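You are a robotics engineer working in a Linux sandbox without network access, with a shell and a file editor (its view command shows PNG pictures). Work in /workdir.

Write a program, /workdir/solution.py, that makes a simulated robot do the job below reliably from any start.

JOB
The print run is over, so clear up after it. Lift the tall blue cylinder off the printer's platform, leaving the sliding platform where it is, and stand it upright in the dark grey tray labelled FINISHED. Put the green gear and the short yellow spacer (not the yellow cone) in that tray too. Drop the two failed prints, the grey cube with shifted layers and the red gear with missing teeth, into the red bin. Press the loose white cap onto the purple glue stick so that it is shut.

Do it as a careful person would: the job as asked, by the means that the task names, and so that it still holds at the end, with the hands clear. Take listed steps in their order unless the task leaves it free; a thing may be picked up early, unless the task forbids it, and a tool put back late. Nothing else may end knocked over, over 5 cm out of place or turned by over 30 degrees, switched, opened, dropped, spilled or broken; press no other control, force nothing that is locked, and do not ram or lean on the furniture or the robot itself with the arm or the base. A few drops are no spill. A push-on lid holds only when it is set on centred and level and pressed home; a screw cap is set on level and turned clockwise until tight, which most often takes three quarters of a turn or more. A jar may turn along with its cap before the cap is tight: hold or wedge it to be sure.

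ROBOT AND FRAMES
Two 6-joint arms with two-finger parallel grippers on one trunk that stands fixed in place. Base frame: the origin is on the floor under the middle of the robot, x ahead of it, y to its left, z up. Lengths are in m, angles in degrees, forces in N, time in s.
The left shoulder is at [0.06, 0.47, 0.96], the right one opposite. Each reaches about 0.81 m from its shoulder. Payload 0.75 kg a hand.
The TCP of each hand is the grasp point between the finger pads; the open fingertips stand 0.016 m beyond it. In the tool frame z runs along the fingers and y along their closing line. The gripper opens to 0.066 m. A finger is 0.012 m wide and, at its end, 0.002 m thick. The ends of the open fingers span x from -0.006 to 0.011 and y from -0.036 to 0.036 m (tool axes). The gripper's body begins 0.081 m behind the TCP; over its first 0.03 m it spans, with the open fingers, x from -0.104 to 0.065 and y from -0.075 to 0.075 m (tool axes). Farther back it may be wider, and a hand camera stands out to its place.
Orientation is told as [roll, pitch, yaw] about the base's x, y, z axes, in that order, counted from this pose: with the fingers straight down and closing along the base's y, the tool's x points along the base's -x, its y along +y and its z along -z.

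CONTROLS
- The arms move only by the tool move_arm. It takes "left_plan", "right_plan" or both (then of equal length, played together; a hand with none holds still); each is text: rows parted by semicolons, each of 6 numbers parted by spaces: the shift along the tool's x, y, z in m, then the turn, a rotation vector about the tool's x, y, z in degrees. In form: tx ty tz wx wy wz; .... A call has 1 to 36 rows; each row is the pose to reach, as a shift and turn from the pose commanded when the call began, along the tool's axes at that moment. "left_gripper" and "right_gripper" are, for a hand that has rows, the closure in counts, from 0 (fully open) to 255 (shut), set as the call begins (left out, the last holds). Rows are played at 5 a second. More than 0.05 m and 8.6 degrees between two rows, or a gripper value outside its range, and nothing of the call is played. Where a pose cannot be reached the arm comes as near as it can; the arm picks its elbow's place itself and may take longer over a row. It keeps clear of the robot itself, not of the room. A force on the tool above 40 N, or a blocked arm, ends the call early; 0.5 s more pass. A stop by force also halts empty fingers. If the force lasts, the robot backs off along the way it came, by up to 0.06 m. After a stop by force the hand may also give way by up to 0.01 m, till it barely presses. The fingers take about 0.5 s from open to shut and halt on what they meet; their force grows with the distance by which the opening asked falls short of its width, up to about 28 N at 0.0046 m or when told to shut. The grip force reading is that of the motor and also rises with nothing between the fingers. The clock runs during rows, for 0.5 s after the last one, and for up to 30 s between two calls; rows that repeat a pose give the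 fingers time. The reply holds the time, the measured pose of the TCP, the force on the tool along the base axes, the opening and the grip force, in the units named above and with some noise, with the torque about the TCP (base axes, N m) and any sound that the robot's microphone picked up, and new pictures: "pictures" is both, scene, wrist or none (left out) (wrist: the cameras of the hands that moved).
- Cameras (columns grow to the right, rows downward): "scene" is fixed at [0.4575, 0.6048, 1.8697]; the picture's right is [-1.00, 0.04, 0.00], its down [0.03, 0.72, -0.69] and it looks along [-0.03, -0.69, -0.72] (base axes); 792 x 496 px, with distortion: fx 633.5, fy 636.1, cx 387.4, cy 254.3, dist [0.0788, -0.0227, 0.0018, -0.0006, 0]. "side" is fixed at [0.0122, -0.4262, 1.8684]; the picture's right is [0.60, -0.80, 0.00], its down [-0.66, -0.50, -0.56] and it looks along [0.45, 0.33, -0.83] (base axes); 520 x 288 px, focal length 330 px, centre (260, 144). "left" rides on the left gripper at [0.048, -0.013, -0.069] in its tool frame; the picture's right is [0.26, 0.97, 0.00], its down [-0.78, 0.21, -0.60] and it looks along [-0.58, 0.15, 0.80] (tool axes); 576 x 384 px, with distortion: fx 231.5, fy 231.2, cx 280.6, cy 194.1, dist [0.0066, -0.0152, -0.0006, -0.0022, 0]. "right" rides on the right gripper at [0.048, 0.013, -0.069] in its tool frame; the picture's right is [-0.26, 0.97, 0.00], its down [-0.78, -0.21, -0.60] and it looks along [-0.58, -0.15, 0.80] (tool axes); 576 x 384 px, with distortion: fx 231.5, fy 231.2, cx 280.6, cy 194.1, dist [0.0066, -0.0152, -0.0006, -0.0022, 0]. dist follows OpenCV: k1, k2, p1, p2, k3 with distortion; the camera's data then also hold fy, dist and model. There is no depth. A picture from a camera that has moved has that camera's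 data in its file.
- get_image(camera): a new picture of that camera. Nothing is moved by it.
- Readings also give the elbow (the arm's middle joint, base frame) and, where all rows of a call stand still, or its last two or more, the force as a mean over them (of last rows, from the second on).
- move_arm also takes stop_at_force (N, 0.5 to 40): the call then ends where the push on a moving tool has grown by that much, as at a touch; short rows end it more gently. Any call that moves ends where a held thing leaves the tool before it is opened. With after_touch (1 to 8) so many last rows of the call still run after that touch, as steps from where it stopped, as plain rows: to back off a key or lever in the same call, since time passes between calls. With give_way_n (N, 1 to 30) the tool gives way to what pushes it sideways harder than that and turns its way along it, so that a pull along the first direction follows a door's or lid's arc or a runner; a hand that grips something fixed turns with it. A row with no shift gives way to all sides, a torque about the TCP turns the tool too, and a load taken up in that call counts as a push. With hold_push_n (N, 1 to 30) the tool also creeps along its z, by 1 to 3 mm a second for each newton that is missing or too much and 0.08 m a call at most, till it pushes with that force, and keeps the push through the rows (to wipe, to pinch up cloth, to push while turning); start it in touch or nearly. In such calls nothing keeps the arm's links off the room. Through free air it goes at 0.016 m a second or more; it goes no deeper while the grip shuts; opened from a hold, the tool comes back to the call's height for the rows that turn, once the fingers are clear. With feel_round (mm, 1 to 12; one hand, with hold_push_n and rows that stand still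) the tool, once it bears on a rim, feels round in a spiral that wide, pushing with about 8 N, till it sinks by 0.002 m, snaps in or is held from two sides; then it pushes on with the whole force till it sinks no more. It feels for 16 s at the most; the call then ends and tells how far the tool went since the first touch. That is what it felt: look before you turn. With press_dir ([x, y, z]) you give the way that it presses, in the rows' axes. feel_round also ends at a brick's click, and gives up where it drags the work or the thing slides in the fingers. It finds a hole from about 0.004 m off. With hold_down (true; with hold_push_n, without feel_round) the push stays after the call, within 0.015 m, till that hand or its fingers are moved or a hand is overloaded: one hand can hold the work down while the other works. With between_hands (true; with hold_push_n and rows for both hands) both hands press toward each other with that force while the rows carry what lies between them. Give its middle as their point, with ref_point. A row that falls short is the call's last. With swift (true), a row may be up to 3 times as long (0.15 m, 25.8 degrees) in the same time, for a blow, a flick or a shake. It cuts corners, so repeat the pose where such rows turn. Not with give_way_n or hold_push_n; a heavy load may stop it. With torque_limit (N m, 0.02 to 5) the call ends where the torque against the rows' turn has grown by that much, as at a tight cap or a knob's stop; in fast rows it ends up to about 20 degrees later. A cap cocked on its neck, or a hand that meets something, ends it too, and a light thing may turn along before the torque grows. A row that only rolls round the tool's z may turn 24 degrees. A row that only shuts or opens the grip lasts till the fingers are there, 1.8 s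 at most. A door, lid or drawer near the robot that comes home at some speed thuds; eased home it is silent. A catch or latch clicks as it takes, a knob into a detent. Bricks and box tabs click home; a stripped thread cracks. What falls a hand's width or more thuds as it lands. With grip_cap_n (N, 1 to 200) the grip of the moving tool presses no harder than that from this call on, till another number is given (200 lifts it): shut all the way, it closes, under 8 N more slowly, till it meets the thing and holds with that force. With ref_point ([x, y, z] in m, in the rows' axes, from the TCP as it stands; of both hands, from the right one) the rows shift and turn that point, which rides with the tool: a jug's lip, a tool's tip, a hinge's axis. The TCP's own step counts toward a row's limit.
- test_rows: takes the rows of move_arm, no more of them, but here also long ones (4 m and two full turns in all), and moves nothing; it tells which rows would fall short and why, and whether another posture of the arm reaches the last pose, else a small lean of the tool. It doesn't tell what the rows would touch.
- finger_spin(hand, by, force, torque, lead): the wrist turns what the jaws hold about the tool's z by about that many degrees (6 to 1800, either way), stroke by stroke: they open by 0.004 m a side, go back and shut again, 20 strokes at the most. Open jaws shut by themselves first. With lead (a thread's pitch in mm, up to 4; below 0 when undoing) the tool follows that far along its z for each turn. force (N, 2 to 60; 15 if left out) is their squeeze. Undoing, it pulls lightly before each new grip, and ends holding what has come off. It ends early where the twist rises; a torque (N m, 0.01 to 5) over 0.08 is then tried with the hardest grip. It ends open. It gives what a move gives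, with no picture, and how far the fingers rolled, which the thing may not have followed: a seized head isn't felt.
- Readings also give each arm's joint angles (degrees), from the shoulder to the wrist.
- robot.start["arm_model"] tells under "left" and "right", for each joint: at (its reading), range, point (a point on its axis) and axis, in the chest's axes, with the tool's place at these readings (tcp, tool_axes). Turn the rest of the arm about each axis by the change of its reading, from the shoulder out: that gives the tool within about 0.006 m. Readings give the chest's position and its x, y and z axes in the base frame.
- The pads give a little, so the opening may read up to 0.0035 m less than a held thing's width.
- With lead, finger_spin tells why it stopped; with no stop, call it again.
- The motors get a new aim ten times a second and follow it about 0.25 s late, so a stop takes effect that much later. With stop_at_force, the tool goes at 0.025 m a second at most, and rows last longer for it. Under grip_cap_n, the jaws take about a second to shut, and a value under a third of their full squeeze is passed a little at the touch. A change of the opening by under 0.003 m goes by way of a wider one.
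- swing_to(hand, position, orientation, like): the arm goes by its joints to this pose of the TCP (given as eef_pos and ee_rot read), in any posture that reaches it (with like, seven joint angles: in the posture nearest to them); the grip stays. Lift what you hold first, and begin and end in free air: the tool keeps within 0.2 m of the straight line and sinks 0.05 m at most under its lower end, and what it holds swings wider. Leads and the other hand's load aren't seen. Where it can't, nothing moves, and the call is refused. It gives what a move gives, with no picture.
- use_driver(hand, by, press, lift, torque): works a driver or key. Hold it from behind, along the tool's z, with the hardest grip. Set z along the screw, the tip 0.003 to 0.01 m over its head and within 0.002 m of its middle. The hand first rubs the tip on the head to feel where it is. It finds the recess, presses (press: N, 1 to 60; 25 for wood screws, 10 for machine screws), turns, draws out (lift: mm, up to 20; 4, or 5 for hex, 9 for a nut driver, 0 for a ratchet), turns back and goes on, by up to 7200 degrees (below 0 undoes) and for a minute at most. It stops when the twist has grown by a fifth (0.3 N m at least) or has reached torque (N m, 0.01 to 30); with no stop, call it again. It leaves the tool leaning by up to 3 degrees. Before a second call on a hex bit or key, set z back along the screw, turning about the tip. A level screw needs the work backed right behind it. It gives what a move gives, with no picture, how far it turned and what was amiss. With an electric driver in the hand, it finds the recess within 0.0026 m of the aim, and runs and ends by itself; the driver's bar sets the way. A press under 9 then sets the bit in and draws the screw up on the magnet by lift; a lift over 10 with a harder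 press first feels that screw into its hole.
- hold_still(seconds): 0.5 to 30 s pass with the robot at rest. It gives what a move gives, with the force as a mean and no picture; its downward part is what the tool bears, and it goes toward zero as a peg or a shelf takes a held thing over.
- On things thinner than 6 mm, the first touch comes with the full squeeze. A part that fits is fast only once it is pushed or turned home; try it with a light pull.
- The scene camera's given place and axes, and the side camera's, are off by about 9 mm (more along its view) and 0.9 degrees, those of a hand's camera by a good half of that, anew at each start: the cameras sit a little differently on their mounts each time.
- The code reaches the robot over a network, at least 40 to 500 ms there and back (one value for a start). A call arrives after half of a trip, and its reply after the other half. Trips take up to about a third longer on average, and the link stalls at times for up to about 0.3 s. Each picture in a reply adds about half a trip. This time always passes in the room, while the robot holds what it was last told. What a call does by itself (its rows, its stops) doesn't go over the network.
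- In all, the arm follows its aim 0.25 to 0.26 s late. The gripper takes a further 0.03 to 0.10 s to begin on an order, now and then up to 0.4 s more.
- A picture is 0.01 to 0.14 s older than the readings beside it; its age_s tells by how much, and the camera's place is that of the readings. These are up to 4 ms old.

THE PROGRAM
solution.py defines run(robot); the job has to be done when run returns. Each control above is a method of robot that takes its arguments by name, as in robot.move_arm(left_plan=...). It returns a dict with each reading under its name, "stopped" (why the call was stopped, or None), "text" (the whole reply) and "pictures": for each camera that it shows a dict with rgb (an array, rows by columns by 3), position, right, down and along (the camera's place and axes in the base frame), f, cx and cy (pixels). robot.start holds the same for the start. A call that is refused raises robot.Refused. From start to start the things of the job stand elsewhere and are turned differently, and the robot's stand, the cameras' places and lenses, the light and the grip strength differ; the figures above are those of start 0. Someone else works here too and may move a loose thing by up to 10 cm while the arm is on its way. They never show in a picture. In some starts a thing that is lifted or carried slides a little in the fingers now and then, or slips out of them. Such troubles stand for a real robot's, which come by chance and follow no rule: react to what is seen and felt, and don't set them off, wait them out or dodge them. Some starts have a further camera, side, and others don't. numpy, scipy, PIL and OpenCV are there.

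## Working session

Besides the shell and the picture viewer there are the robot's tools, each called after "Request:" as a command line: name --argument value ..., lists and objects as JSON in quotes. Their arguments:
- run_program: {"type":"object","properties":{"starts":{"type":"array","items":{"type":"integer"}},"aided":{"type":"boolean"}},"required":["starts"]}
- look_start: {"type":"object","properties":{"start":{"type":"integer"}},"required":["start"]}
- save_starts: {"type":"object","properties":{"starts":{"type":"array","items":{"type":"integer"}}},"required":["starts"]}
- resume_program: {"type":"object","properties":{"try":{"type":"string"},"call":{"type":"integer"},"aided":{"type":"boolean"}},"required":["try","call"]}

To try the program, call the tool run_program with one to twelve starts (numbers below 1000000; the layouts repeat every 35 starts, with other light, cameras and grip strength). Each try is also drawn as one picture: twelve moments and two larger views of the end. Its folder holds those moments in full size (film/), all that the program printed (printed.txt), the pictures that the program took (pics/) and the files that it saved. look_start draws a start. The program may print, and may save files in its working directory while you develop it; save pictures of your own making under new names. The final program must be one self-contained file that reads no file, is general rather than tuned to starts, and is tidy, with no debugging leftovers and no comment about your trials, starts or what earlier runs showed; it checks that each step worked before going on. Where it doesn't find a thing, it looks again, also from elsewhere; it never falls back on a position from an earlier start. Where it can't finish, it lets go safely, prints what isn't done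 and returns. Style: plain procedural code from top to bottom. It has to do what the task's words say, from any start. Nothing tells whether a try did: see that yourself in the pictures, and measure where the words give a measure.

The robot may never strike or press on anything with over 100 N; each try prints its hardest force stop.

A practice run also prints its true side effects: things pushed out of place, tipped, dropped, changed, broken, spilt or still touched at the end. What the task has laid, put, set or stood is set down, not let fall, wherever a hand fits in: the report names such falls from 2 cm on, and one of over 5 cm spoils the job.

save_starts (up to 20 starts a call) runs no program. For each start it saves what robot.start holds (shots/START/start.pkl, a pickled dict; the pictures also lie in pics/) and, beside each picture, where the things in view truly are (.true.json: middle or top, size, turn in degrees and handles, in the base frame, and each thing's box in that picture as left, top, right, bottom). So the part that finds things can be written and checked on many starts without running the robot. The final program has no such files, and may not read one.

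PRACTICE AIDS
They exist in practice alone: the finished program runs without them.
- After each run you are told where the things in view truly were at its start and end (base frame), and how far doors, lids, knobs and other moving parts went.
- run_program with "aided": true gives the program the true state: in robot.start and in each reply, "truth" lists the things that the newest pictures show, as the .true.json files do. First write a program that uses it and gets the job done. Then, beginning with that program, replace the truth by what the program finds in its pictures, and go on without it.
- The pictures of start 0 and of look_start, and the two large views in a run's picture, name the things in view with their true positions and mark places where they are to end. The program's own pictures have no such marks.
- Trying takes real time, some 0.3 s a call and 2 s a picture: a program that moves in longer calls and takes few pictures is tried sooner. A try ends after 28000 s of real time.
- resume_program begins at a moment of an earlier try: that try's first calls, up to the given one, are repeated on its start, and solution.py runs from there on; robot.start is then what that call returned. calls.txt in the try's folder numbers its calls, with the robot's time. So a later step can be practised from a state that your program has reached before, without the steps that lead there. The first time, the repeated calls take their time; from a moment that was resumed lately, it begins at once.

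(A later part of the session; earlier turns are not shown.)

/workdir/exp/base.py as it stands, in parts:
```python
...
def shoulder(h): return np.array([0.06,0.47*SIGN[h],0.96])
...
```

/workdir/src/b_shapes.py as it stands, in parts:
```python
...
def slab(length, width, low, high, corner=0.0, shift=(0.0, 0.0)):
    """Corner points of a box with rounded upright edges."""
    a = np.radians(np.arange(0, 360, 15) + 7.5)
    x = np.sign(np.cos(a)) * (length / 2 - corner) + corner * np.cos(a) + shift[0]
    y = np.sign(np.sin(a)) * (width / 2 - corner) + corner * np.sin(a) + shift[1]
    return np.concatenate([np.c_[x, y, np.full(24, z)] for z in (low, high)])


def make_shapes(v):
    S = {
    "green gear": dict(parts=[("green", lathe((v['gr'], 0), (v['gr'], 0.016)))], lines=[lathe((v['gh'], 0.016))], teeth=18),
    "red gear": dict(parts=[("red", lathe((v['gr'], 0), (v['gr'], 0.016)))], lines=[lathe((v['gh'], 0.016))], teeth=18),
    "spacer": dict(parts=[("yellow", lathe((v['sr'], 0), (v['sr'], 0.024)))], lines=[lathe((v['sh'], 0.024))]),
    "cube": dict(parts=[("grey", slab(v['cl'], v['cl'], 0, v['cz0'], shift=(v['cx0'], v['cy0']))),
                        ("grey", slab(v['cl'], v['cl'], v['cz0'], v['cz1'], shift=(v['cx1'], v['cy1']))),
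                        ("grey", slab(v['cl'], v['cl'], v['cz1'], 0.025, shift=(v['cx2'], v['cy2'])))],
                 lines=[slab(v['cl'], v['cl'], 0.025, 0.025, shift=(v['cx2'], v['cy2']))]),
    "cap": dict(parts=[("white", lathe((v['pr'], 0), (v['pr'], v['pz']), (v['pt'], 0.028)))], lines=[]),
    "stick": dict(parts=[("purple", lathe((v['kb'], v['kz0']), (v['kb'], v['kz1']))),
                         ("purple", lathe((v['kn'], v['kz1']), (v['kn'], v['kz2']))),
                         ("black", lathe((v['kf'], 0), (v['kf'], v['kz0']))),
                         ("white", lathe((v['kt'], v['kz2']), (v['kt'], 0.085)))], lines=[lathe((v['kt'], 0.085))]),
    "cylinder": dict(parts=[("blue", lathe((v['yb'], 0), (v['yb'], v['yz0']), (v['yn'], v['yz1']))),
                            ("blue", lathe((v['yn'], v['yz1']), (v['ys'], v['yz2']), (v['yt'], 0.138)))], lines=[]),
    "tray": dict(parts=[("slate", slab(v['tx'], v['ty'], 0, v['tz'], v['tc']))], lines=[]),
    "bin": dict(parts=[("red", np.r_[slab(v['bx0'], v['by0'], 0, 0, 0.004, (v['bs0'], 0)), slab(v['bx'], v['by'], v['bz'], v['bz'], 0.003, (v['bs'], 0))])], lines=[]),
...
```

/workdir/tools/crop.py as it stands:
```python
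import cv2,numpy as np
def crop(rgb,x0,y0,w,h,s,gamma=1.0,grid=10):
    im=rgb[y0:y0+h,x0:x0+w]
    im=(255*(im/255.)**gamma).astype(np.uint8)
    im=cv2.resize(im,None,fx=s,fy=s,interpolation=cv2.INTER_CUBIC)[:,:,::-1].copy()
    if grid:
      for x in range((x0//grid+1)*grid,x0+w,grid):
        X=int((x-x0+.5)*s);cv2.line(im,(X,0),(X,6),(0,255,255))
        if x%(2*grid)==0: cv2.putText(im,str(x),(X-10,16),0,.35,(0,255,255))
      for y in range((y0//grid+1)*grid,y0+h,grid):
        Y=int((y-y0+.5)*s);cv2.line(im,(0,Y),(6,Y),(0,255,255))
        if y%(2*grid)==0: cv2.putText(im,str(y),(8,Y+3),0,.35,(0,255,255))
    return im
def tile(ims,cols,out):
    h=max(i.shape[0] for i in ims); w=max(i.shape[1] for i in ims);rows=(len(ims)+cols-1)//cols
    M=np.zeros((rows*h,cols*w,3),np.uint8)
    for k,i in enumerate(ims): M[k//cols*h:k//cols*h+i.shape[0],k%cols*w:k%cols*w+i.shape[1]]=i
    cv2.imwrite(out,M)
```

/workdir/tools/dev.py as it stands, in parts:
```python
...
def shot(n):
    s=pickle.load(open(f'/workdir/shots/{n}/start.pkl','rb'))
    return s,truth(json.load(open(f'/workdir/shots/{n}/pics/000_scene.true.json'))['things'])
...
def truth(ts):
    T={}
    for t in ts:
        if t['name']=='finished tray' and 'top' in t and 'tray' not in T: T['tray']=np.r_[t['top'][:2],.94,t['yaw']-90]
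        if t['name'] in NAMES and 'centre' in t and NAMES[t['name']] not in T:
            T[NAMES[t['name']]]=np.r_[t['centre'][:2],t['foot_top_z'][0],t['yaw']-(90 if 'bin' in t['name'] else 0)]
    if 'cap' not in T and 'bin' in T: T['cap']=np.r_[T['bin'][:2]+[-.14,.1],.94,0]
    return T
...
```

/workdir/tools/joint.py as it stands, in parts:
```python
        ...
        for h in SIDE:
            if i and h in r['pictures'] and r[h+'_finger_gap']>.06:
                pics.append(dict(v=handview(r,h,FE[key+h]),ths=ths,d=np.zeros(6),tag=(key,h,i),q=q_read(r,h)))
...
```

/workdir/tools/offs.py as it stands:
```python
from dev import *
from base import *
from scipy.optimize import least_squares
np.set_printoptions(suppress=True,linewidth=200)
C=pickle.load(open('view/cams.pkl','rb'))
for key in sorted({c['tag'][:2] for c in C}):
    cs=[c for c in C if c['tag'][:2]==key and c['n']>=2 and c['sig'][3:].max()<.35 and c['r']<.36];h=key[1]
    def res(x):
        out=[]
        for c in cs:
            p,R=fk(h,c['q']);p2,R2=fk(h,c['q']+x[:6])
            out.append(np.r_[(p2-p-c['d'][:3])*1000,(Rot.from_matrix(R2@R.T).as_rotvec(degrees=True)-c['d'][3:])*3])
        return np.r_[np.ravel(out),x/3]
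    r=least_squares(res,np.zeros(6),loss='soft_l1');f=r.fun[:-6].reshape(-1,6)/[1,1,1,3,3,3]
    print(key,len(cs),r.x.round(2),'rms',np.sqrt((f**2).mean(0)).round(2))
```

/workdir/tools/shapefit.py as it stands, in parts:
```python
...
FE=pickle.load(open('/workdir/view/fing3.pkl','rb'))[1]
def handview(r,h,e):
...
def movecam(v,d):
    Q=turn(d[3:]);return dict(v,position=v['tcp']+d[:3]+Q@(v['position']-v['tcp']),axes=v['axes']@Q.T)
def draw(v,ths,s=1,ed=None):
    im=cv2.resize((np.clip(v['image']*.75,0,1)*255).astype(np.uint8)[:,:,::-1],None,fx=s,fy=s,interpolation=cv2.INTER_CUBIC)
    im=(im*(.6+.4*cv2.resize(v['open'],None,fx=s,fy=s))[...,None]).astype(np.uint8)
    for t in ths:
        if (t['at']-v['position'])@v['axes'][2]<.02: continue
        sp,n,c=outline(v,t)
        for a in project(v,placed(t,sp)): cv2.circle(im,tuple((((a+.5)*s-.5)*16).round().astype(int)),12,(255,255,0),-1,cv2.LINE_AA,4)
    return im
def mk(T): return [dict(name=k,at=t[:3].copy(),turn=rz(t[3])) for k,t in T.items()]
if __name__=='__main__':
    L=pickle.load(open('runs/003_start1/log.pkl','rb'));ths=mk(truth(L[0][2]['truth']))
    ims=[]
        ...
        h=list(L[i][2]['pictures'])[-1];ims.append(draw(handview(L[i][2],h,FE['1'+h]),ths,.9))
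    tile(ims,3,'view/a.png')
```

```bash
cd /workdir; cat > /tmp/a.py <<'E'
import sys;sys.path[:0]=['/workdir/tools','/workdir/exp']
from dev import *
from base import *
np.set_printoptions(suppress=True,linewidth=200,precision=2)
O=pickle.load(open('runs/005_start2/out.pkl','rb'))
for i,(h,tag,q,qm,t,F,qr) in enumerate(O):
    if h=='left' and (tag!='ramp' or 23<i<46): print(h[0],tag,q.round(0) if tag=='go' else '',(qm-q))
    if h=='right' and tag in('back','go'): print(h[0],tag,q.round(0) if tag=='go' else '',(qm-q))
for n in range(35):
    s,T=shot(n)
    r=lambda k,h:np.linalg.norm(T[k][:2]-shoulder(h)[:2])
    print(n,'bin',T['bin'][[0,1,3]],' '.join('%s %.2f/%.2f'%(k[:3],r(k,'left'),r(k,'right')) for k in ('cylinder','tray','green gear','spacer','cube','red gear','cap','stick')))
E
python3 /tmp/a.py
```

```text
l go [-29. -29. 105.   0.  89.  -0.] [ 0.05  0.57 -0.15  0.04  0.58 -0.15]
l big  [-0.18 -0.19 -0.12 -0.02 -0.18  0.1 ]
l back  [0.46 1.2  0.35 0.04 0.55 0.24]
l wait  [0.44 1.18 0.29 0.05 0.42 0.22]
l big  [0.09 1.13 0.51 0.12 0.42 0.11]
l back  [-0.41  0.09  0.05  0.08 -0.44 -0.31]
l wait  [-0.37  0.11  0.1   0.17 -0.41 -0.28]
l go [-49.  -5.  87.  -0.  58.   0.] [ 0.03  0.27  0.55  0.29  0.48 -0.21]
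l big  [-0.16  0.33 -0.32 -0.19  0.05 -0.01]
l back  [0.21 1.99 0.45 0.21 0.87 0.06]
l wait  [0.16 1.92 0.37 0.24 0.81 0.  ]
l big  [0.16 1.65 1.05 0.22 0.31 0.37]
l back  [ 0.15  0.2   0.04 -0.23 -0.25  0.24]
l wait  [ 0.17  0.2   0.21 -0.25 -0.31  0.27]
l ramp  [ 0.36  0.54  0.02 -0.07  0.04  0.4 ]
l ramp  [ 0.08  0.8   0.34  0.25  0.15 -0.07]
l ramp  [ 0.03  1.13  0.08  0.16  0.36 -0.14]
l ramp  [-0.02  1.43  0.37  0.52  0.05 -0.3 ]
l ramp  [0.07 1.76 0.02 0.17 0.45 0.05]
l ramp  [-0.26  1.75  0.17  0.72  0.18 -0.49]
l ramp  [-0.04  1.79  0.04  0.51  0.32 -0.34]
l ramp  [0.2  1.82 0.01 0.06 0.28 0.21]
l ramp  [-0.12  1.51  0.32 -0.06 -0.   -0.13]
l ramp  [ 0.02  1.11  0.68 -0.26  0.09  0.21]
l ramp  [-0.03  0.8   0.96 -0.43 -0.16  0.18]
l ramp  [-0.28  0.49  1.13  0.3  -0.37 -0.27]
l ramp  [-0.14  0.26  0.92 -0.13 -0.22 -0.02]
l ramp  [ 0.06  0.16  0.89 -0.44 -0.06  0.29]
l ramp  [-0.14  0.31  0.55  0.26  0.04 -0.25]
l ramp  [-0.17  0.16  0.73  0.01 -0.09 -0.13]
l go [-59.   7.  81.   0.  28.  -0.] [ 0.03 -0.11  0.83  0.6   0.88 -0.57]
l big  [ 0.04  0.05  0.4  -0.79 -0.24  0.63]
l back  [0.1  2.09 0.98 0.22 0.53 0.13]
l wait  [0.13 2.07 0.87 0.16 0.45 0.19]
l big  [ 0.31  2.25  0.8  -0.28  0.18  0.64]
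l back  [-0.04  0.44 -0.26 -0.56  0.02  0.38]
l wait  [-0.02  0.44 -0.07 -0.62 -0.07  0.44]
r go [ 29. -29. 105.  -0.  89.   0.] [ 0.05  0.21 -0.18  0.03  0.68  0.26]
r back  [ 0.5   1.31  0.78 -0.11  0.41  0.5 ]
r back  [ 0.46 -0.34  0.23 -0.37 -0.18  0.27]
r go [49. -5. 87.  0. 58. -0.] [ 0.08  0.19  0.6  -0.31  0.51  0.62]
r back  [-0.27  2.32 -0.02  0.63  1.   -0.39]
r back  [ 0.05  0.03  0.12 -0.24 -0.26  0.01]
r go [59.  7. 81. -0. 28.  0.] [ 0.11  0.64  0.03 -0.42  0.73  0.52]
r back  [ 0.25  2.81  0.11 -0.16  0.38  0.13]
r back  [-0.02  0.05  0.4  -0.29 -0.15  0.13]
0 bin [ 0.58 -0.04  0.  ] cyl 1.00/0.69 tra 0.92/0.53 gre 0.85/0.36 spa 0.94/0.35 cub 0.66/0.49 red 0.63/0.57 cap 0.56/0.65 sti 0.46/0.71
1 bin [0.48 0.06 0.  ] cyl 0.86/0.63 tra 0.78/0.48 gre 0.67/0.43 spa 0.79/0.28 cub 0.60/0.43 red 0.44/0.61 cap 0.42/0.69 sti 0.49/0.88
2 bin [ 0.58 -0.04  0.  ] cyl 1.00/0.69 tra 0.92/0.53 gre 0.85/0.39 spa 0.92/0.35 cub 0.76/0.44 red 0.61/0.55 cap 0.56/0.65 sti 0.53/0.87
3 bin [ 0.53 -0.04  0.  ] cyl 0.97/0.64 tra 0.89/0.48 gre 0.78/0.41 spa 0.91/0.32 cub 0.69/0.44 red 0.57/0.54 cap 0.53/0.62 sti 0.64/0.78
4 bin [0.48 0.16 0.  ] cyl 0.79/0.68 tra 0.70/0.54 gre 0.56/0.52 spa 0.70/0.39 cub 0.46/0.62 red 0.39/0.69 cap 0.35/0.78 sti 0.52/0.97
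5 bin [0.58 0.06 0.  ] cyl 0.93/0.72 tra 0.84/0.57 gre 0.75/0.49 spa 0.89/0.35 cub 0.68/0.52 red 0.53/0.65 cap 0.49/0.74 sti 0.58/0.94
6 bin [0.53 0.01 0.  ] cyl 0.93/0.65 tra 0.85/0.50 gre 0.78/0.36 spa 0.86/0.30 cub 0.69/0.43 red 0.52/0.57 cap 0.49/0.67 sti 0.58/0.89
7 bin [0.48 0.16 0.  ] cyl 0.79/0.68 tra 0.70/0.54 gre 0.64/0.46 spa 0.77/0.28 cub 0.56/0.62 red 0.34/0.71 cap 0.35/0.78 sti 0.40/0.87
8 bin [0.53 0.11 0.  ] cyl 0.86/0.70 tra 0.77/0.55 gre 0.58/0.50 spa 0.66/0.44 cub 0.66/0.50 red 0.45/0.66 cap 0.42/0.76 sti 0.37/0.83
9 bin [0.58 0.06 0.  ] cyl 0.93/0.72 tra 0.84/0.57 gre 0.62/0.51 spa 0.82/0.37 cub 0.70/0.53 red 0.51/0.65 cap 0.49/0.74 sti 0.46/0.85
10 bin [ 0.58 -0.04  0.  ] cyl 1.00/0.69 tra 0.92/0.53 gre 0.72/0.43 spa 0.91/0.36 cub 0.74/0.51 red 0.64/0.51 cap 0.56/0.65 sti 0.71/0.81
11 bin [ 0.53 -0.09  0.  ] cyl 1.01/0.62 tra 0.98/0.44 gre 0.82/0.43 spa 1.03/0.30 cub 0.79/0.37 red 0.65/0.46 cap 0.57/0.58 sti 0.47/0.67
12 bin [0.53 0.11 0.  ] cyl 0.86/0.70 tra 0.77/0.55 gre 0.68/0.41 spa 0.74/0.38 cub 0.56/0.56 red 0.46/0.65 cap 0.42/0.76 sti 0.43/0.85
13 bin [0.53 0.01 0.  ] cyl 0.93/0.65 tra 0.85/0.50 gre 0.77/0.40 spa 0.84/0.37 cub 0.69/0.46 red 0.57/0.53 cap 0.49/0.67 sti 0.47/0.79
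14 bin [0.53 0.01 0.  ] cyl 0.93/0.65 tra 0.85/0.50 gre 0.74/0.40 spa 0.96/0.42 cub 0.69/0.48 red 0.52/0.58 cap 0.49/0.67 sti 0.45/0.71
15 bin [ 0.48 -0.09  0.  ] cyl 0.98/0.58 tra 0.94/0.40 gre 0.90/0.25 spa 1.05/0.32 cub 0.74/0.33 red 0.62/0.42 cap 0.54/0.56 sti 0.45/0.67
16 bin [0.48 0.06 0.  ] cyl 0.86/0.63 tra 0.78/0.48 gre 0.68/0.37 spa 0.90/0.35 cub 0.55/0.49 red 0.45/0.62 cap 0.42/0.69 sti 0.35/0.71
17 bin [ 0.58 -0.14  0.  ] cyl 1.08/0.66 tra 1.00/0.50 gre 0.92/0.33 spa 0.99/0.32 cub 0.85/0.37 red 0.72/0.46 cap 0.64/0.57 sti 0.64/0.81
18 bin [ 0.48 -0.09  0.  ] cyl 0.98/0.58 tra 0.91/0.42 gre 0.83/0.25 spa 1.04/0.33 cub 0.72/0.34 red 0.61/0.43 cap 0.54/0.56 sti 0.59/0.70
19 bin [0.58 0.06 0.  ] cyl 0.93/0.72 tra 0.84/0.52 gre 0.69/0.47 spa 0.87/0.38 cub 0.72/0.65 red 0.69/0.58 cap 0.49/0.74 sti 0.52/0.88
20 bin [0.58 0.06 0.  ] cyl 0.93/0.72 tra 0.82/0.54 gre 0.73/0.42 spa 0.91/0.35 cub 0.60/0.59 red 0.51/0.63 cap 0.49/0.74 sti 0.62/0.88
21 bin [0.53 0.01 0.  ] cyl 0.93/0.65 tra 0.85/0.50 gre 0.79/0.38 spa 0.72/0.40 cub 0.66/0.42 red 0.50/0.57 cap 0.49/0.67 sti 0.57/0.75
22 bin [0.53 0.11 0.  ] cyl 0.86/0.70 tra 0.77/0.53 gre 0.67/0.45 spa 0.85/0.37 cub 0.58/0.56 red 0.46/0.67 cap 0.42/0.76 sti 0.40/0.89
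23 bin [0.53 0.01 0.  ] cyl 0.93/0.65 tra 0.82/0.50 gre 0.73/0.40 spa 0.91/0.34 cub 0.64/0.49 red 0.54/0.54 cap 0.49/0.67 sti 0.40/0.87
24 bin [ 0.53 -0.09  0.  ] cyl 1.01/0.62 tra 0.94/0.47 gre 0.86/0.32 spa 0.96/0.31 cub 0.75/0.41 red 0.65/0.46 cap 0.57/0.58 sti 0.57/0.68
25 bin [ 0.53 -0.14  0.  ] cyl 1.05/0.62 tra 0.98/0.46 gre 0.88/0.34 spa 1.05/0.32 cub 0.79/0.35 red 0.72/0.41 cap 0.61/0.54 sti 0.67/0.70
26 bin [ 0.48 -0.14  0.  ] cyl 1.02/0.57 tra 0.96/0.41 gre 0.85/0.28 spa 0.95/0.21 cub 0.72/0.33 red 0.67/0.40 cap 0.58/0.51 sti 0.53/0.73
27 bin [0.48 0.06 0.  ] cyl 0.86/0.63 tra 0.82/0.43 gre 0.63/0.42 spa 0.72/0.37 cub 0.65/0.54 red 0.50/0.56 cap 0.42/0.69 sti 0.36/0.91
28 bin [ 0.53 -0.09  0.  ] cyl 1.01/0.62 tra 0.94/0.47 gre 0.85/0.34 spa 0.99/0.28 cub 0.71/0.43 red 0.62/0.50 cap 0.57/0.58 sti 0.54/0.73
29 bin [ 0.53 -0.09  0.  ] cyl 1.01/0.62 tra 0.94/0.47 gre 0.75/0.35 spa 0.89/0.32 cub 0.67/0.42 red 0.59/0.49 cap 0.57/0.58 sti 0.63/0.67
30 bin [0.48 0.06 0.  ] cyl 0.86/0.63 tra 0.78/0.48 gre 0.61/0.45 spa 0.87/0.25 cub 0.65/0.47 red 0.48/0.56 cap 0.42/0.69 sti 0.41/0.89
31 bin [0.53 0.01 0.  ] cyl 0.93/0.65 tra 0.85/0.50 gre 0.72/0.41 spa 0.81/0.33 cub 0.64/0.46 red 0.56/0.55 cap 0.49/0.67 sti 0.54/0.83
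32 bin [ 0.53 -0.09  0.  ] cyl 1.01/0.62 tra 0.94/0.47 gre 0.82/0.31 spa 0.99/0.31 cub 0.72/0.38 red 0.62/0.50 cap 0.57/0.58 sti 0.46/0.77
33 bin [0.53 0.11 0.  ] cyl 0.86/0.70 tra 0.77/0.55 gre 0.69/0.42 spa 0.82/0.37 cub 0.53/0.58 red 0.39/0.71 cap 0.42/0.76 sti 0.40/0.81
34 bin [0.53 0.01 0.  ] cyl 0.93/0.65 tra 0.85/0.50 gre 0.74/0.41 spa 0.86/0.34 cub 0.53/0.57 red 0.43/0.66 cap 0.49/0.67 sti 0.52/0.69
```

```bash
cd /workdir; cat tools/joint.py; cat > /tmp/a.py <<'E'
import sys;sys.path[:0]=['/workdir/tools','/workdir/exp']
from shapefit import *
L=pickle.load(open('runs/003_start1/log.pkl','rb'))
ims=[]
for i,(n,k,r) in enumerate(L):
    if 'right' in r.get('pictures',{}) and i>0:
        im=cv2.resize(r['pictures']['right']['rgb'][:,:,::-1],None,fx=.5,fy=.5,interpolation=cv2.INTER_AREA);cv2.putText(im,str(i),(3,14),0,.5,(0,255,255));ims.append(im)
tile(ims,4,'view/a.png')
E
python3 /tmp/a.py
```

```text
from shapefit import *
import shapefit as sf, os
runs=[a.split(':') for a in sys.argv[1:]]
V=dict(V0); 
if os.path.exists('view/V.pkl'): V.update(pickle.load(open('view/V.pkl','rb')))
pics=[]
for path,key in runs:
    L=pickle.load(open(path+'/log.pkl','rb'));ths=mk(truth(L[0][2]['truth']))
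    for i,(n,k,r) in enumerate(L):
        for h in SIDE:
            if i and h in r['pictures'] and r[h+'_finger_gap']>.06:
                pics.append(dict(v=handview(r,h,FE[key+h]),ths=ths,d=np.zeros(6),tag=(key,h,i),q=q_read(r,h)))
def pieces(S,nm): return [p for _,p in S[nm]['parts']]+S[nm]['lines']
def sd(v,t,P,q):
    uv=project(v,placed(t,P));H=uv[cv2.convexHull(uv.astype(np.float32),returnPoints=False)[:,0]]
    al=np.roll(H,-1,0)-H;l=np.linalg.norm(al,axis=1);o=(al[:,::-1]*[1,-1]/l[:,None].clip(1e-9))[l>1e-3];H=H[l>1e-3]
    return (q@o.T-(H*o).sum(1)).max(1)
def gather(p,reach):
    v=movecam(p['v'],p['d']);out=[]
    for t in p['ths']:
        if min(((placed(t,P)-v['position'])@v['axes'][2]).min() for P in pieces(sf.SHAPES,t['name']))<.015: continue
        if np.linalg.norm(t['at']-v['position'])>.5: continue
        if reach>6 and t['name'] in('cap','cube'): continue
        sp,n,c,off,cl,op=find_edges(v,t,reach);ok=(cl>.5)&op
        if reach>6: ok&=c!='line'
        if ok.sum()<8: continue
        uv=project(v,placed(t,sp))[ok];q=uv+off[ok,None]*n[ok]
        j=np.argmin([np.abs(sd(v,t,P,uv)) for P in pieces(sf.SHAPES,t['name'])],0)
        out+=[(t,k,q[j==k]) for k in set(j)]
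    return out
def resid(p,d,S,g): 
    v=movecam(p['v'],d);return np.concatenate([sd(v,t,pieces(S,t['name'])[k],q) for t,k,q in g])
K=list(V)
for it,reach in enumerate((16,12,8,5,4,3,3,3,2.5,2,2)):
    sf.SHAPES.update(make_shapes(V));S=sf.SHAPES;Hs=np.eye(len(K))/.002**2;gs=np.zeros(len(K));rr=[];keep=[]
    Sk=[make_shapes({**V,k:V[k]+5e-5}) for k in K] if it>=3 else []
    for p in pics:
        g=gather(p,reach);p['n']=len({t['name'] for t,_,_ in g})
        if not g: continue
        r=resid(p,p['d'],S,g);w=1/(1+(r/(reach/4))**2)/.5**2;rr+=list(r);p['r']=np.median(np.abs(r))
        J=np.array([(resid(p,p['d']+e,S,g)-r)/e.sum() for e in np.diag([1e-5]*3+[.01]*3)]).T
        P=np.diag(1/np.array([.01]*3+[4]*3)**2);H=J.T@(J*w[:,None])+P;b=-J.T@(w*r)-P@p['d'];p['sig']=np.sqrt(np.diag(np.linalg.inv(H)))
        if Sk:
            Js=np.array([(resid(p,p['d'],s,g)-r)/5e-5 for s in Sk]).T;C=Js.T@(J*w[:,None]);Hi=np.linalg.inv(H)
            Hs+=Js.T@(Js*w[:,None])-C@Hi@C.T;gs+=-Js.T@(w*r)-C@Hi@b;keep.append((p,Hi,b,C))
        else: p['d']=p['d']+np.linalg.solve(H,b)
    if Sk:
        ds=np.linalg.solve(Hs,gs)
        for k,x in zip(K,ds): V[k]+=x
        for p,Hi,b,C in keep: p['d']=p['d']+Hi@(b-C.T@ds)
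    print(reach,np.median(np.abs(rr)),flush=True)
print({k:round(float(x)*1000,2) for k,x in V.items()})
pickle.dump(V,open('view/V.pkl','wb'))
pickle.dump([{k:p.get(k) for k in ('tag','q','d','sig','n','r')}|{'R':p['v']['R'],'tcp':p['v']['tcp']} for p in pics],open('view/cams.pkl','wb'))
np.set_printoptions(suppress=True,linewidth=200)
for p in pics:
    if p['n']>=2 and p['sig'][3:].max()<.35: print(p['tag'],p['q'].round(0),'mm',(p['d'][:3]*1000).round(1),'tool deg',(p['d'][3:]@p['v']['R']).round(1),'toolmm',(p['d'][:3]@p['v']['R']*1000).round(1),p['n'],round(p['r'],2))
```

View /workdir/view/a.png

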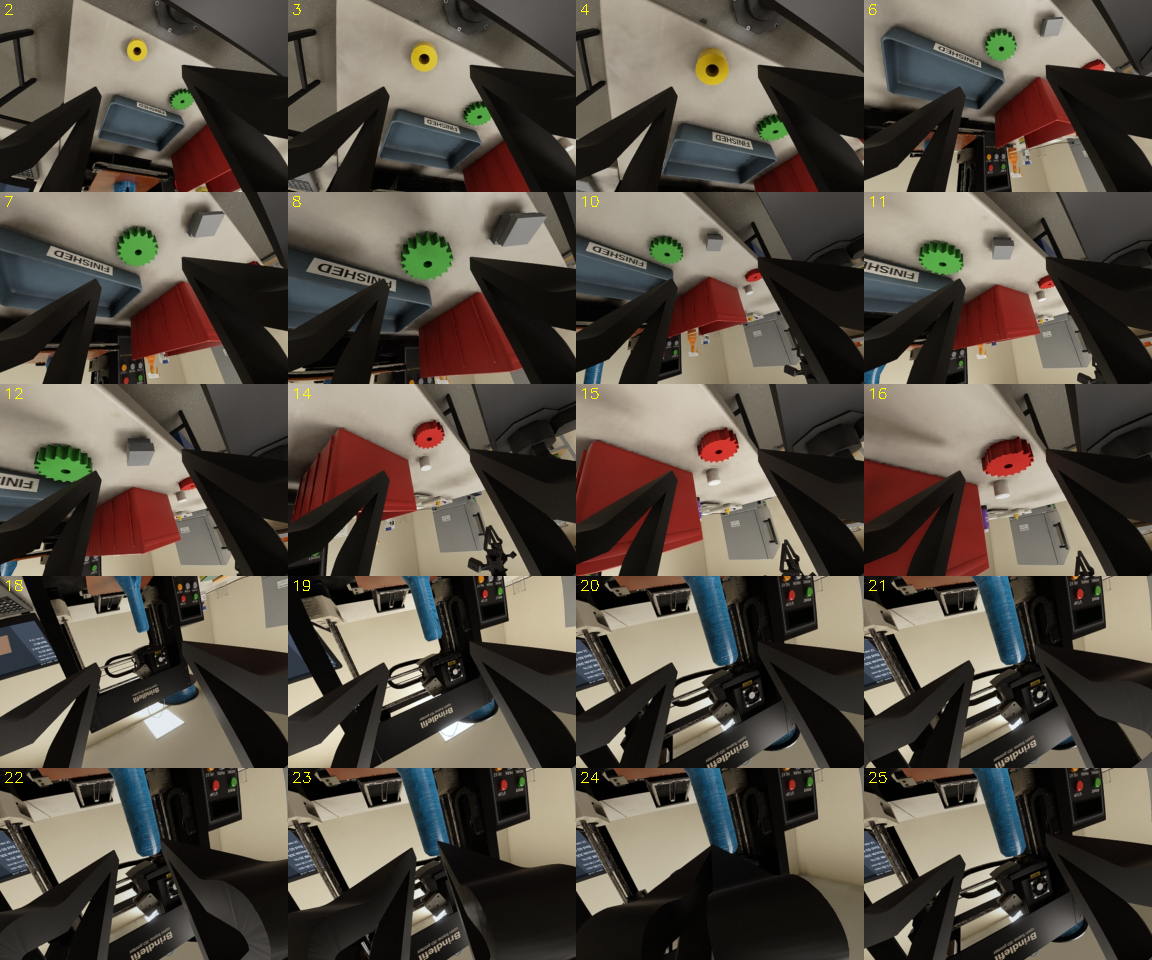

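```bash
cd /workdir; cat > /tmp/a.py <<'E'
import sys;sys.path[:0]=['/workdir/tools','/workdir/exp']
from shapefit import *
L=pickle.load(open('runs/003_start1/log.pkl','rb'));ths=mk(truth(L[0][2]['truth']))
C={c['tag']:c for c in pickle.load(open('view/cams.pkl','rb'))}
print([k for k in C if k[0]=='1'])
ims=[]
for i in (3,6):
    v=handview(L[i][2],'right',FE['1right'])
    if ('1','right',i) in C: v=movecam(v,C['1','right',i]['d'])
    ims.append(draw(v,ths,2)[100 if i==3 else 0:,:][:660,:1150])
tile(ims,1,'view/a.png')
E
python3 /tmp/a.py
```

```text
[('1', 'right', 2), ('1', 'right', 3), ('1', 'right', 4), ('1', 'right', 6), ('1', 'right', 7), ('1', 'right', 8), ('1', 'right', 10), ('1', 'right', 11), ('1', 'right', 12), ('1', 'right', 14), ('1', 'right', 15), ('1', 'right', 16), ('1', 'right', 18), ('1', 'right', 19), ('1', 'right', 20), ('1', 'right', 25), ('1', 'left', 28), ('1', 'left', 29), ('1', 'left', 30), ('1', 'left', 32), ('1', 'left', 33), ('1', 'left', 34), ('1', 'left', 36), ('1', 'left', 37), ('1', 'left', 38), ('1', 'left', 40), ('1', 'left', 41), ('1', 'left', 42)]
```

View /workdir/view/a.png

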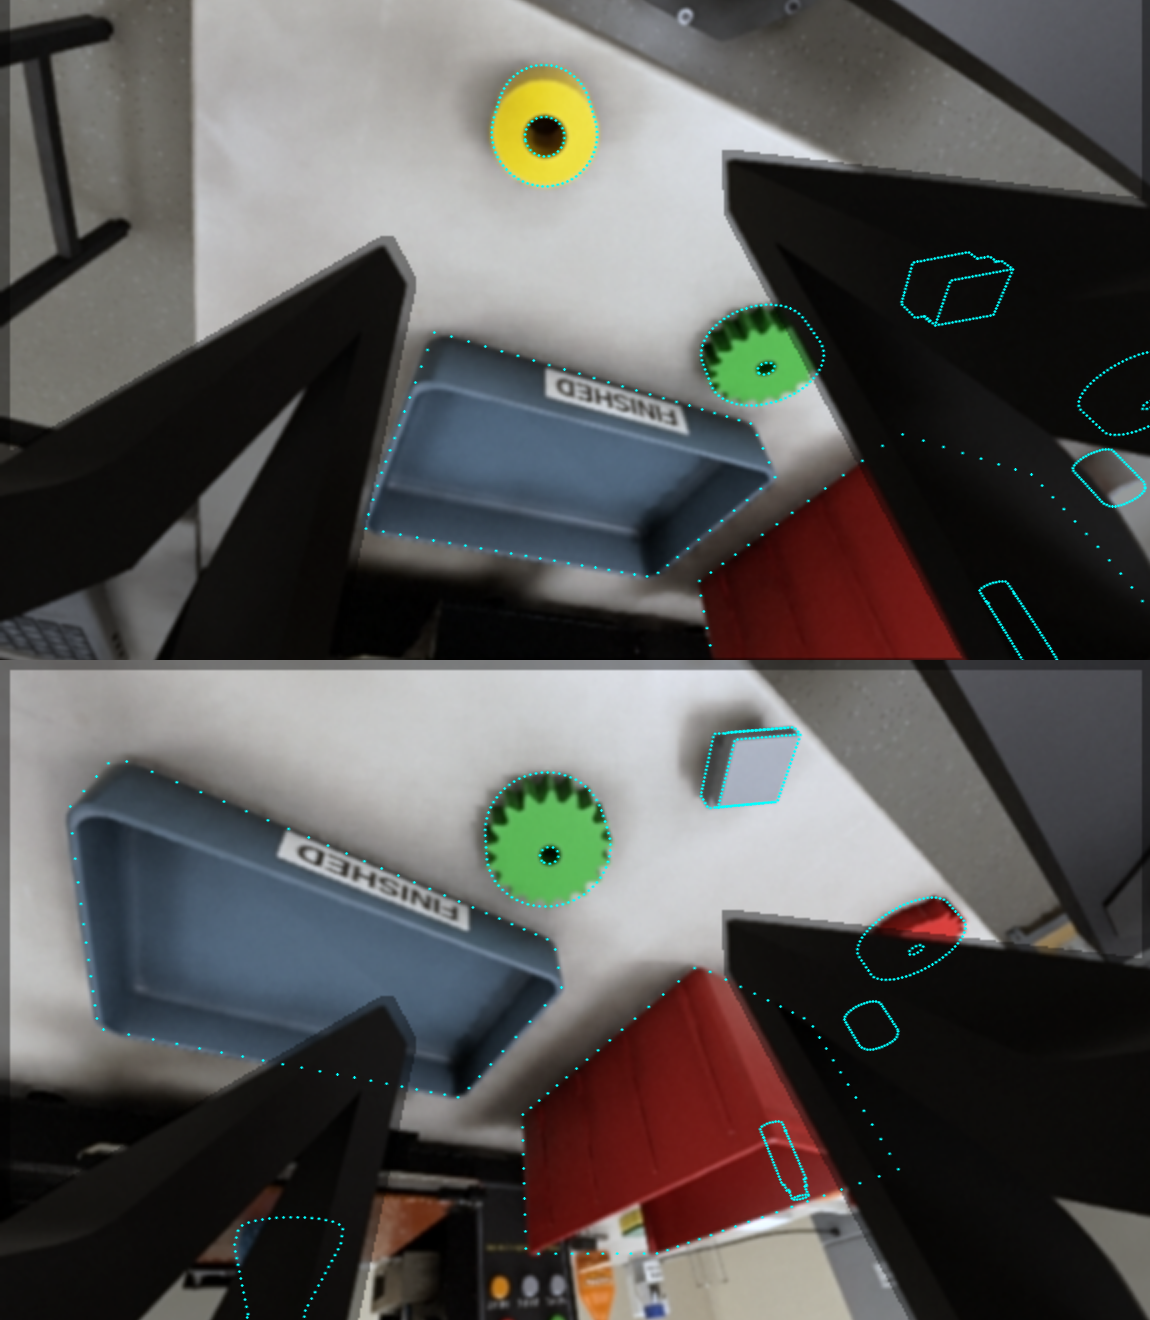

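```bash
cd /workdir; python3 - <<'E'
import re,pickle
s=open('src/b_shapes.py').read()
s=s.replace("""slab(v['tx'], v['ty'], 0, v['tz'], v['tc']))]""","""np.r_[slab(v['tx0'], v['ty0'], 0, 0, v['tc0']), slab(v['tx'], v['ty'], v['tz'], v['tz'], v['tc'])])]""")
open('src/b_shapes.py','w').write(s)
V=pickle.load(open('view/V.pkl','rb'));V.update(tx0=.128,ty0=.188,tc0=.008,tx=.14,ty=.2,tz=.035,tc=.013);pickle.dump(V,open('view/V.pkl','wb'))
E
time python3 tools/joint.py runs/003_start1:1 runs/004_start2:2 runs/004_start5:5 runs/004_start6:6 | head -13 | tail -3; python3 tools/offs.py
```

```text
2 0.27204855614573376
{'gr': 27.32, 'gh': 4.11, 'sr': 16.8, 'sh': 6.33, 'cl': 24.62, 'cz0': 10.87, 'cz1': 19.12, 'cx0': -4.11, 'cy0': -0.88, 'cx1': 0.53, 'cy1': -0.99, 'cx2': 4.1, 'cy2': 1.35, 'pr': 13.79, 'pz': 25.32, 'pt': 12.11, 'kb': 12.75, 'kn': 10.7, 'kf': 12.86, 'kt': 8.05, 'kz0': 9.49, 'kz1': 66.78, 'kz2': 74.49, 'yb': 30.71, 'yz0': 10.29, 'yn': 15.48, 'yz1': 48.16, 'ys': 15.28, 'yz2': 131.16, 'yt': 10.63, 'tx': 143.1, 'ty': 197.58, 'tz': 32.38, 'tc': 11.03, 'bx0': 227.78, 'by0': 139.18, 'bs0': 1.36, 'bx': 231.67, 'by': 151.87, 'bz': 123.91, 'bs': 0.1, 'tx0': 130.87, 'ty0': 191.25, 'tc0': 7.79}
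('1', 'right', 2) [ 40. -14.  96.  -0.  99.   0.] mm [-2.7  2.1 -1.6] tool deg [-2.2 -0.6  0.3] toolmm [0.7 3.3 1.6] 4 0.28
('1', 'left') 7 [-0.61  0.52 -0.1   1.94 -0.12  0.42] rms [0.9  0.63 0.43 0.07 0.21 0.22]
('1', 'right') 11 [-0.54 -0.18  0.53  1.95 -0.72  0.11] rms [0.5  0.66 0.51 0.15 0.24 0.06]
('2', 'left') 4 [ 3.14  0.48 -1.13 -5.85  3.16  1.91] rms [0.18 1.21 0.5  0.13 0.22 0.23]
('2', 'right') 4 [ 2.72  0.28  0.01 -5.05 -0.44  2.02] rms [1.07 0.64 0.43 0.29 0.13 0.1 ]
('5', 'left') 5 [ 0.51  0.41 -0.35 -0.18  0.84 -0.05] rms [0.37 0.24 0.74 0.12 0.25 0.13]
('5', 'right') 6 [ 0.83 -0.51  0.86 -0.61 -1.96  2.28] rms [2.6  3.16 0.99 0.38 0.37 0.19]
('6', 'left') 3 [-0.72 -1.83  3.8   1.3  -4.64 -0.11] rms [1.17 1.35 0.89 0.8  0.26 1.66]
('6', 'right') 6 [-0.47  0.28 -0.41  0.72  0.9   0.92] rms [2.27 0.5  1.16 0.17 0.63 0.2 ]Exception ignored on flushing sys.stdout:
BrokenPipeError: [Errno 32] Broken pipe

real	0m23.536s
user	0m33.307s
sys	0m0.810s
```

```bash
cd /workdir; cat tools/fing.py; python3 - <<'E'
import pickle,numpy as np
m,E=pickle.load(open('view/fing3.pkl','rb'));print((m*1000).round(2).reshape(2,10))
L=pickle.load(open('runs/004_start2/log.pkl','rb'))
for n,k,r in L:
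    if r.get('stopped') or 'reach' in r['text']: print(n,r.get('stopped'),'|',r['text'][:420]);print()
print(L[1][2]['text'][:300])
print({k:v for k,v in L[0][2]['pictures']['left'].items() if k!='rgb'})
E
```

```text
# fit the finger model and per-camera mount errors from many pictures
from dev import *
from base import *
from scipy.optimize import least_squares
from scipy.ndimage import map_coordinates
import scipy.sparse as sp
obs=[]  # (camera id, cam in tool frame, gap, grey)
def add(key,r,h):
    c=dict(r['pictures'][h]);s=SIGN[h]
    p,R=pose(r,h);A=np.array([c['right'],c['down'],c['along']])@R
    c.update(position=(c['position']-p)@R,right=A[0],down=A[1],along=A[2])
    obs.append((key+h,c,r[h+'_finger_gap'],cv2.GaussianBlur(c['rgb'].astype(np.float32).mean(2),(0,0),.7)))
for n in range(40):
    s,T=shot(n)
    for h in SIGN: add(str(n),s,h)
for h in SIGN:
    cs=[o[1] for o in obs if o[0].endswith(h)]
    print(h,[ (np.mean([c[k] for c in cs],0).round(4),np.std([c[k] for c in cs],0).round(4)) for k in ('position','right','along')], np.ptp([c['f'] for c in cs]))
for d in (2,5,6):
    L=pickle.load(open(f'runs/004_start{d}/log.pkl','rb'))
    for i in (3,4,5,9,10,26,27,28,32,33,34,38):
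        for h in L[i][2]['pictures']: add(str(d),L[i][2],h)
keys=sorted({o[0] for o in obs})
m0=np.array([.006,0,.016,-.006,0,.016, .012,.012,-.02,.0])
def segs(m,gap):
    out=[]
    for s in (1,-1):
        A=np.array([m[0],s*(gap/2+m[1]),m[2]]);B=np.array([m[3],s*(gap/2+m[4]),m[5]])
        out+=[(A+[m[6],s*m[7],-.03],A),(A,B),(B,B+[m[8],s*m[9],-.03])]
    return out
def moved(c,e):
    c=dict(c);Q=Rot.from_rotvec(e[3:],degrees=True).as_matrix();c['position']=c['position']+e[:3]
    for k in ('right','down','along'): c[k]=Q@c[k]
    return c
def pts(m,e,c,gap):
    P=np.concatenate([a+np.linspace(.15,.85,8)[:,None]*(b-a) for a,b in segs(m,gap)]);D=np.repeat([b-a for a,b in segs(m,gap)],8,0)
    c=moved(c,e);u=proj(c,P);t=proj(c,P+1e-3*D)-u;t/=np.linalg.norm(t,axis=1)[:,None]
    n=t[:,::-1]*[1,-1]*np.repeat([-1,1],24)[:,None]
    return u,n
if __name__=='__main__':
    ims=[]
    for k in (0,2,4,6,1,3,5,7,81):
        o=obs[k];im=o[1]['rgb'][:,:,::-1].copy();u,n=pts(m0,np.zeros(6),o[1],o[2])
        for a,b in zip(u,n): cv2.line(im,tuple(a.round().astype(int)),tuple((a+4*b).round().astype(int)),(0,0,255))
        ims.append(im[60:320,80:480])
    tile(ims,3,'view/a.png')
[[  8.21   0.17  17.45  -1.87  -0.21  16.69   6.04  13.06 -10.19   2.69]
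 [  8.41   1.22  17.08  -1.81   0.93  16.39   5.92  13.13  -9.99   2.52]]
move_arm None | clock: 2.5
left_eef_pos: [0.3006, 0.4703, 1.158]
left_ee_rot: [0.0, 0.4, -0.1]
left_wrist_force: [2.0, -1.7, 1.4]
left_wrist_torque: [0.08, 0.02, 0.0]
left_finger_gap: 0.066
left_grasp_force: 0.0
left_joint angles: [-0.1, -19.2, 0.0, 90.8, 0.0, 108.9, -0.2]
left_elbow: [0.017, 0.4701, 1.2629]
right_eef_pos: [0.3191, -0.3766, 1.2086]
right_ee_rot: [-0.5, 6.8, 13.0]
right_wrist_force: [-10.6, -4.2, -12.6]
right_wrist_t

move_arm None | clock: 47.4
left_eef_pos: [0.3791, 0.2753, 1.213]
left_ee_rot: [0.1, -1.2, -35.7]
left_wrist_force: [-14.7, 9.4, -27.1]
left_wrist_torque: [-1.71, -2.73, -0.02]
left_finger_gap: 0.066
left_grasp_force: 0.0
left_joint angles: [31.4, 12.9, 0.0, 41.8, 0.0, 124.2, -4.4]
left_elbow: [0.167, 0.405, 1.2391]
left hand out of reach, approached as far as the arm can: row 7 (row 7: joint 5 at its end (1 is at the shoulder); sho

move_arm stopped in row 1 (left hand): the force on the tool passed its limit at 40 N (the readings are from after the stop); the commanded pose is now the measured one | clock: 48.6
left_eef_pos: [0.3801, 0.2743, 1.2121]
left_ee_rot: [0.2, -1.2, -35.9]
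left_wrist_force: [10.4, -6.2, 14.2]
left_mean force: [-11.28, 8.05, -22.09]
left_wrist_torque: [0.2, 0.29, 0.0]
left_finger_gap: 0.04
left_grasp_force: 0.0
left_joint angles: [31.4, 13.1, 0.0, 41.7, -0.1, 124.1, -4.6]
left_elbow: [0.1669, 0.4042, 1.2391]
right_eef_pos: [0.2271, -0.5269, 1.1821]
right_ee_rot: [1.3, -2.2, -6.7]
right_wr

clock: 1.1
left_eef_pos: [0.3006, 0.4703, 1.1581]
left_ee_rot: [0.0, 0.4, -0.1]
left_wrist_force: [-0.4, -0.6, 0.4]
left_wrist_torque: [0.06, 0.08, 0.06]
left_finger_gap: 0.066
left_grasp_force: 0.0
left_joint angles: [-0.1, -19.2, 0.0, 90.8, 0.0, 108.9, -0.2]
left_elbow: [0.018, 0.4699, 1.263]
righ
{'position': array([0.2532, 0.4573, 1.2281]), 'right': array([-0.2542,  0.9672,  0.0019]), 'down': array([0.7802, 0.2039, 0.5914]), 'along': array([ 0.5717,  0.1518, -0.8063]), 'f': 231.5, 'cx': 280.6, 'cy': 194.1, 'fy': 231.2, 'dist': array([ 0.0066, -0.0152, -0.0006, -0.0022,  0.    ]), 'model': 'radial', 'age_s': 0.101}
```

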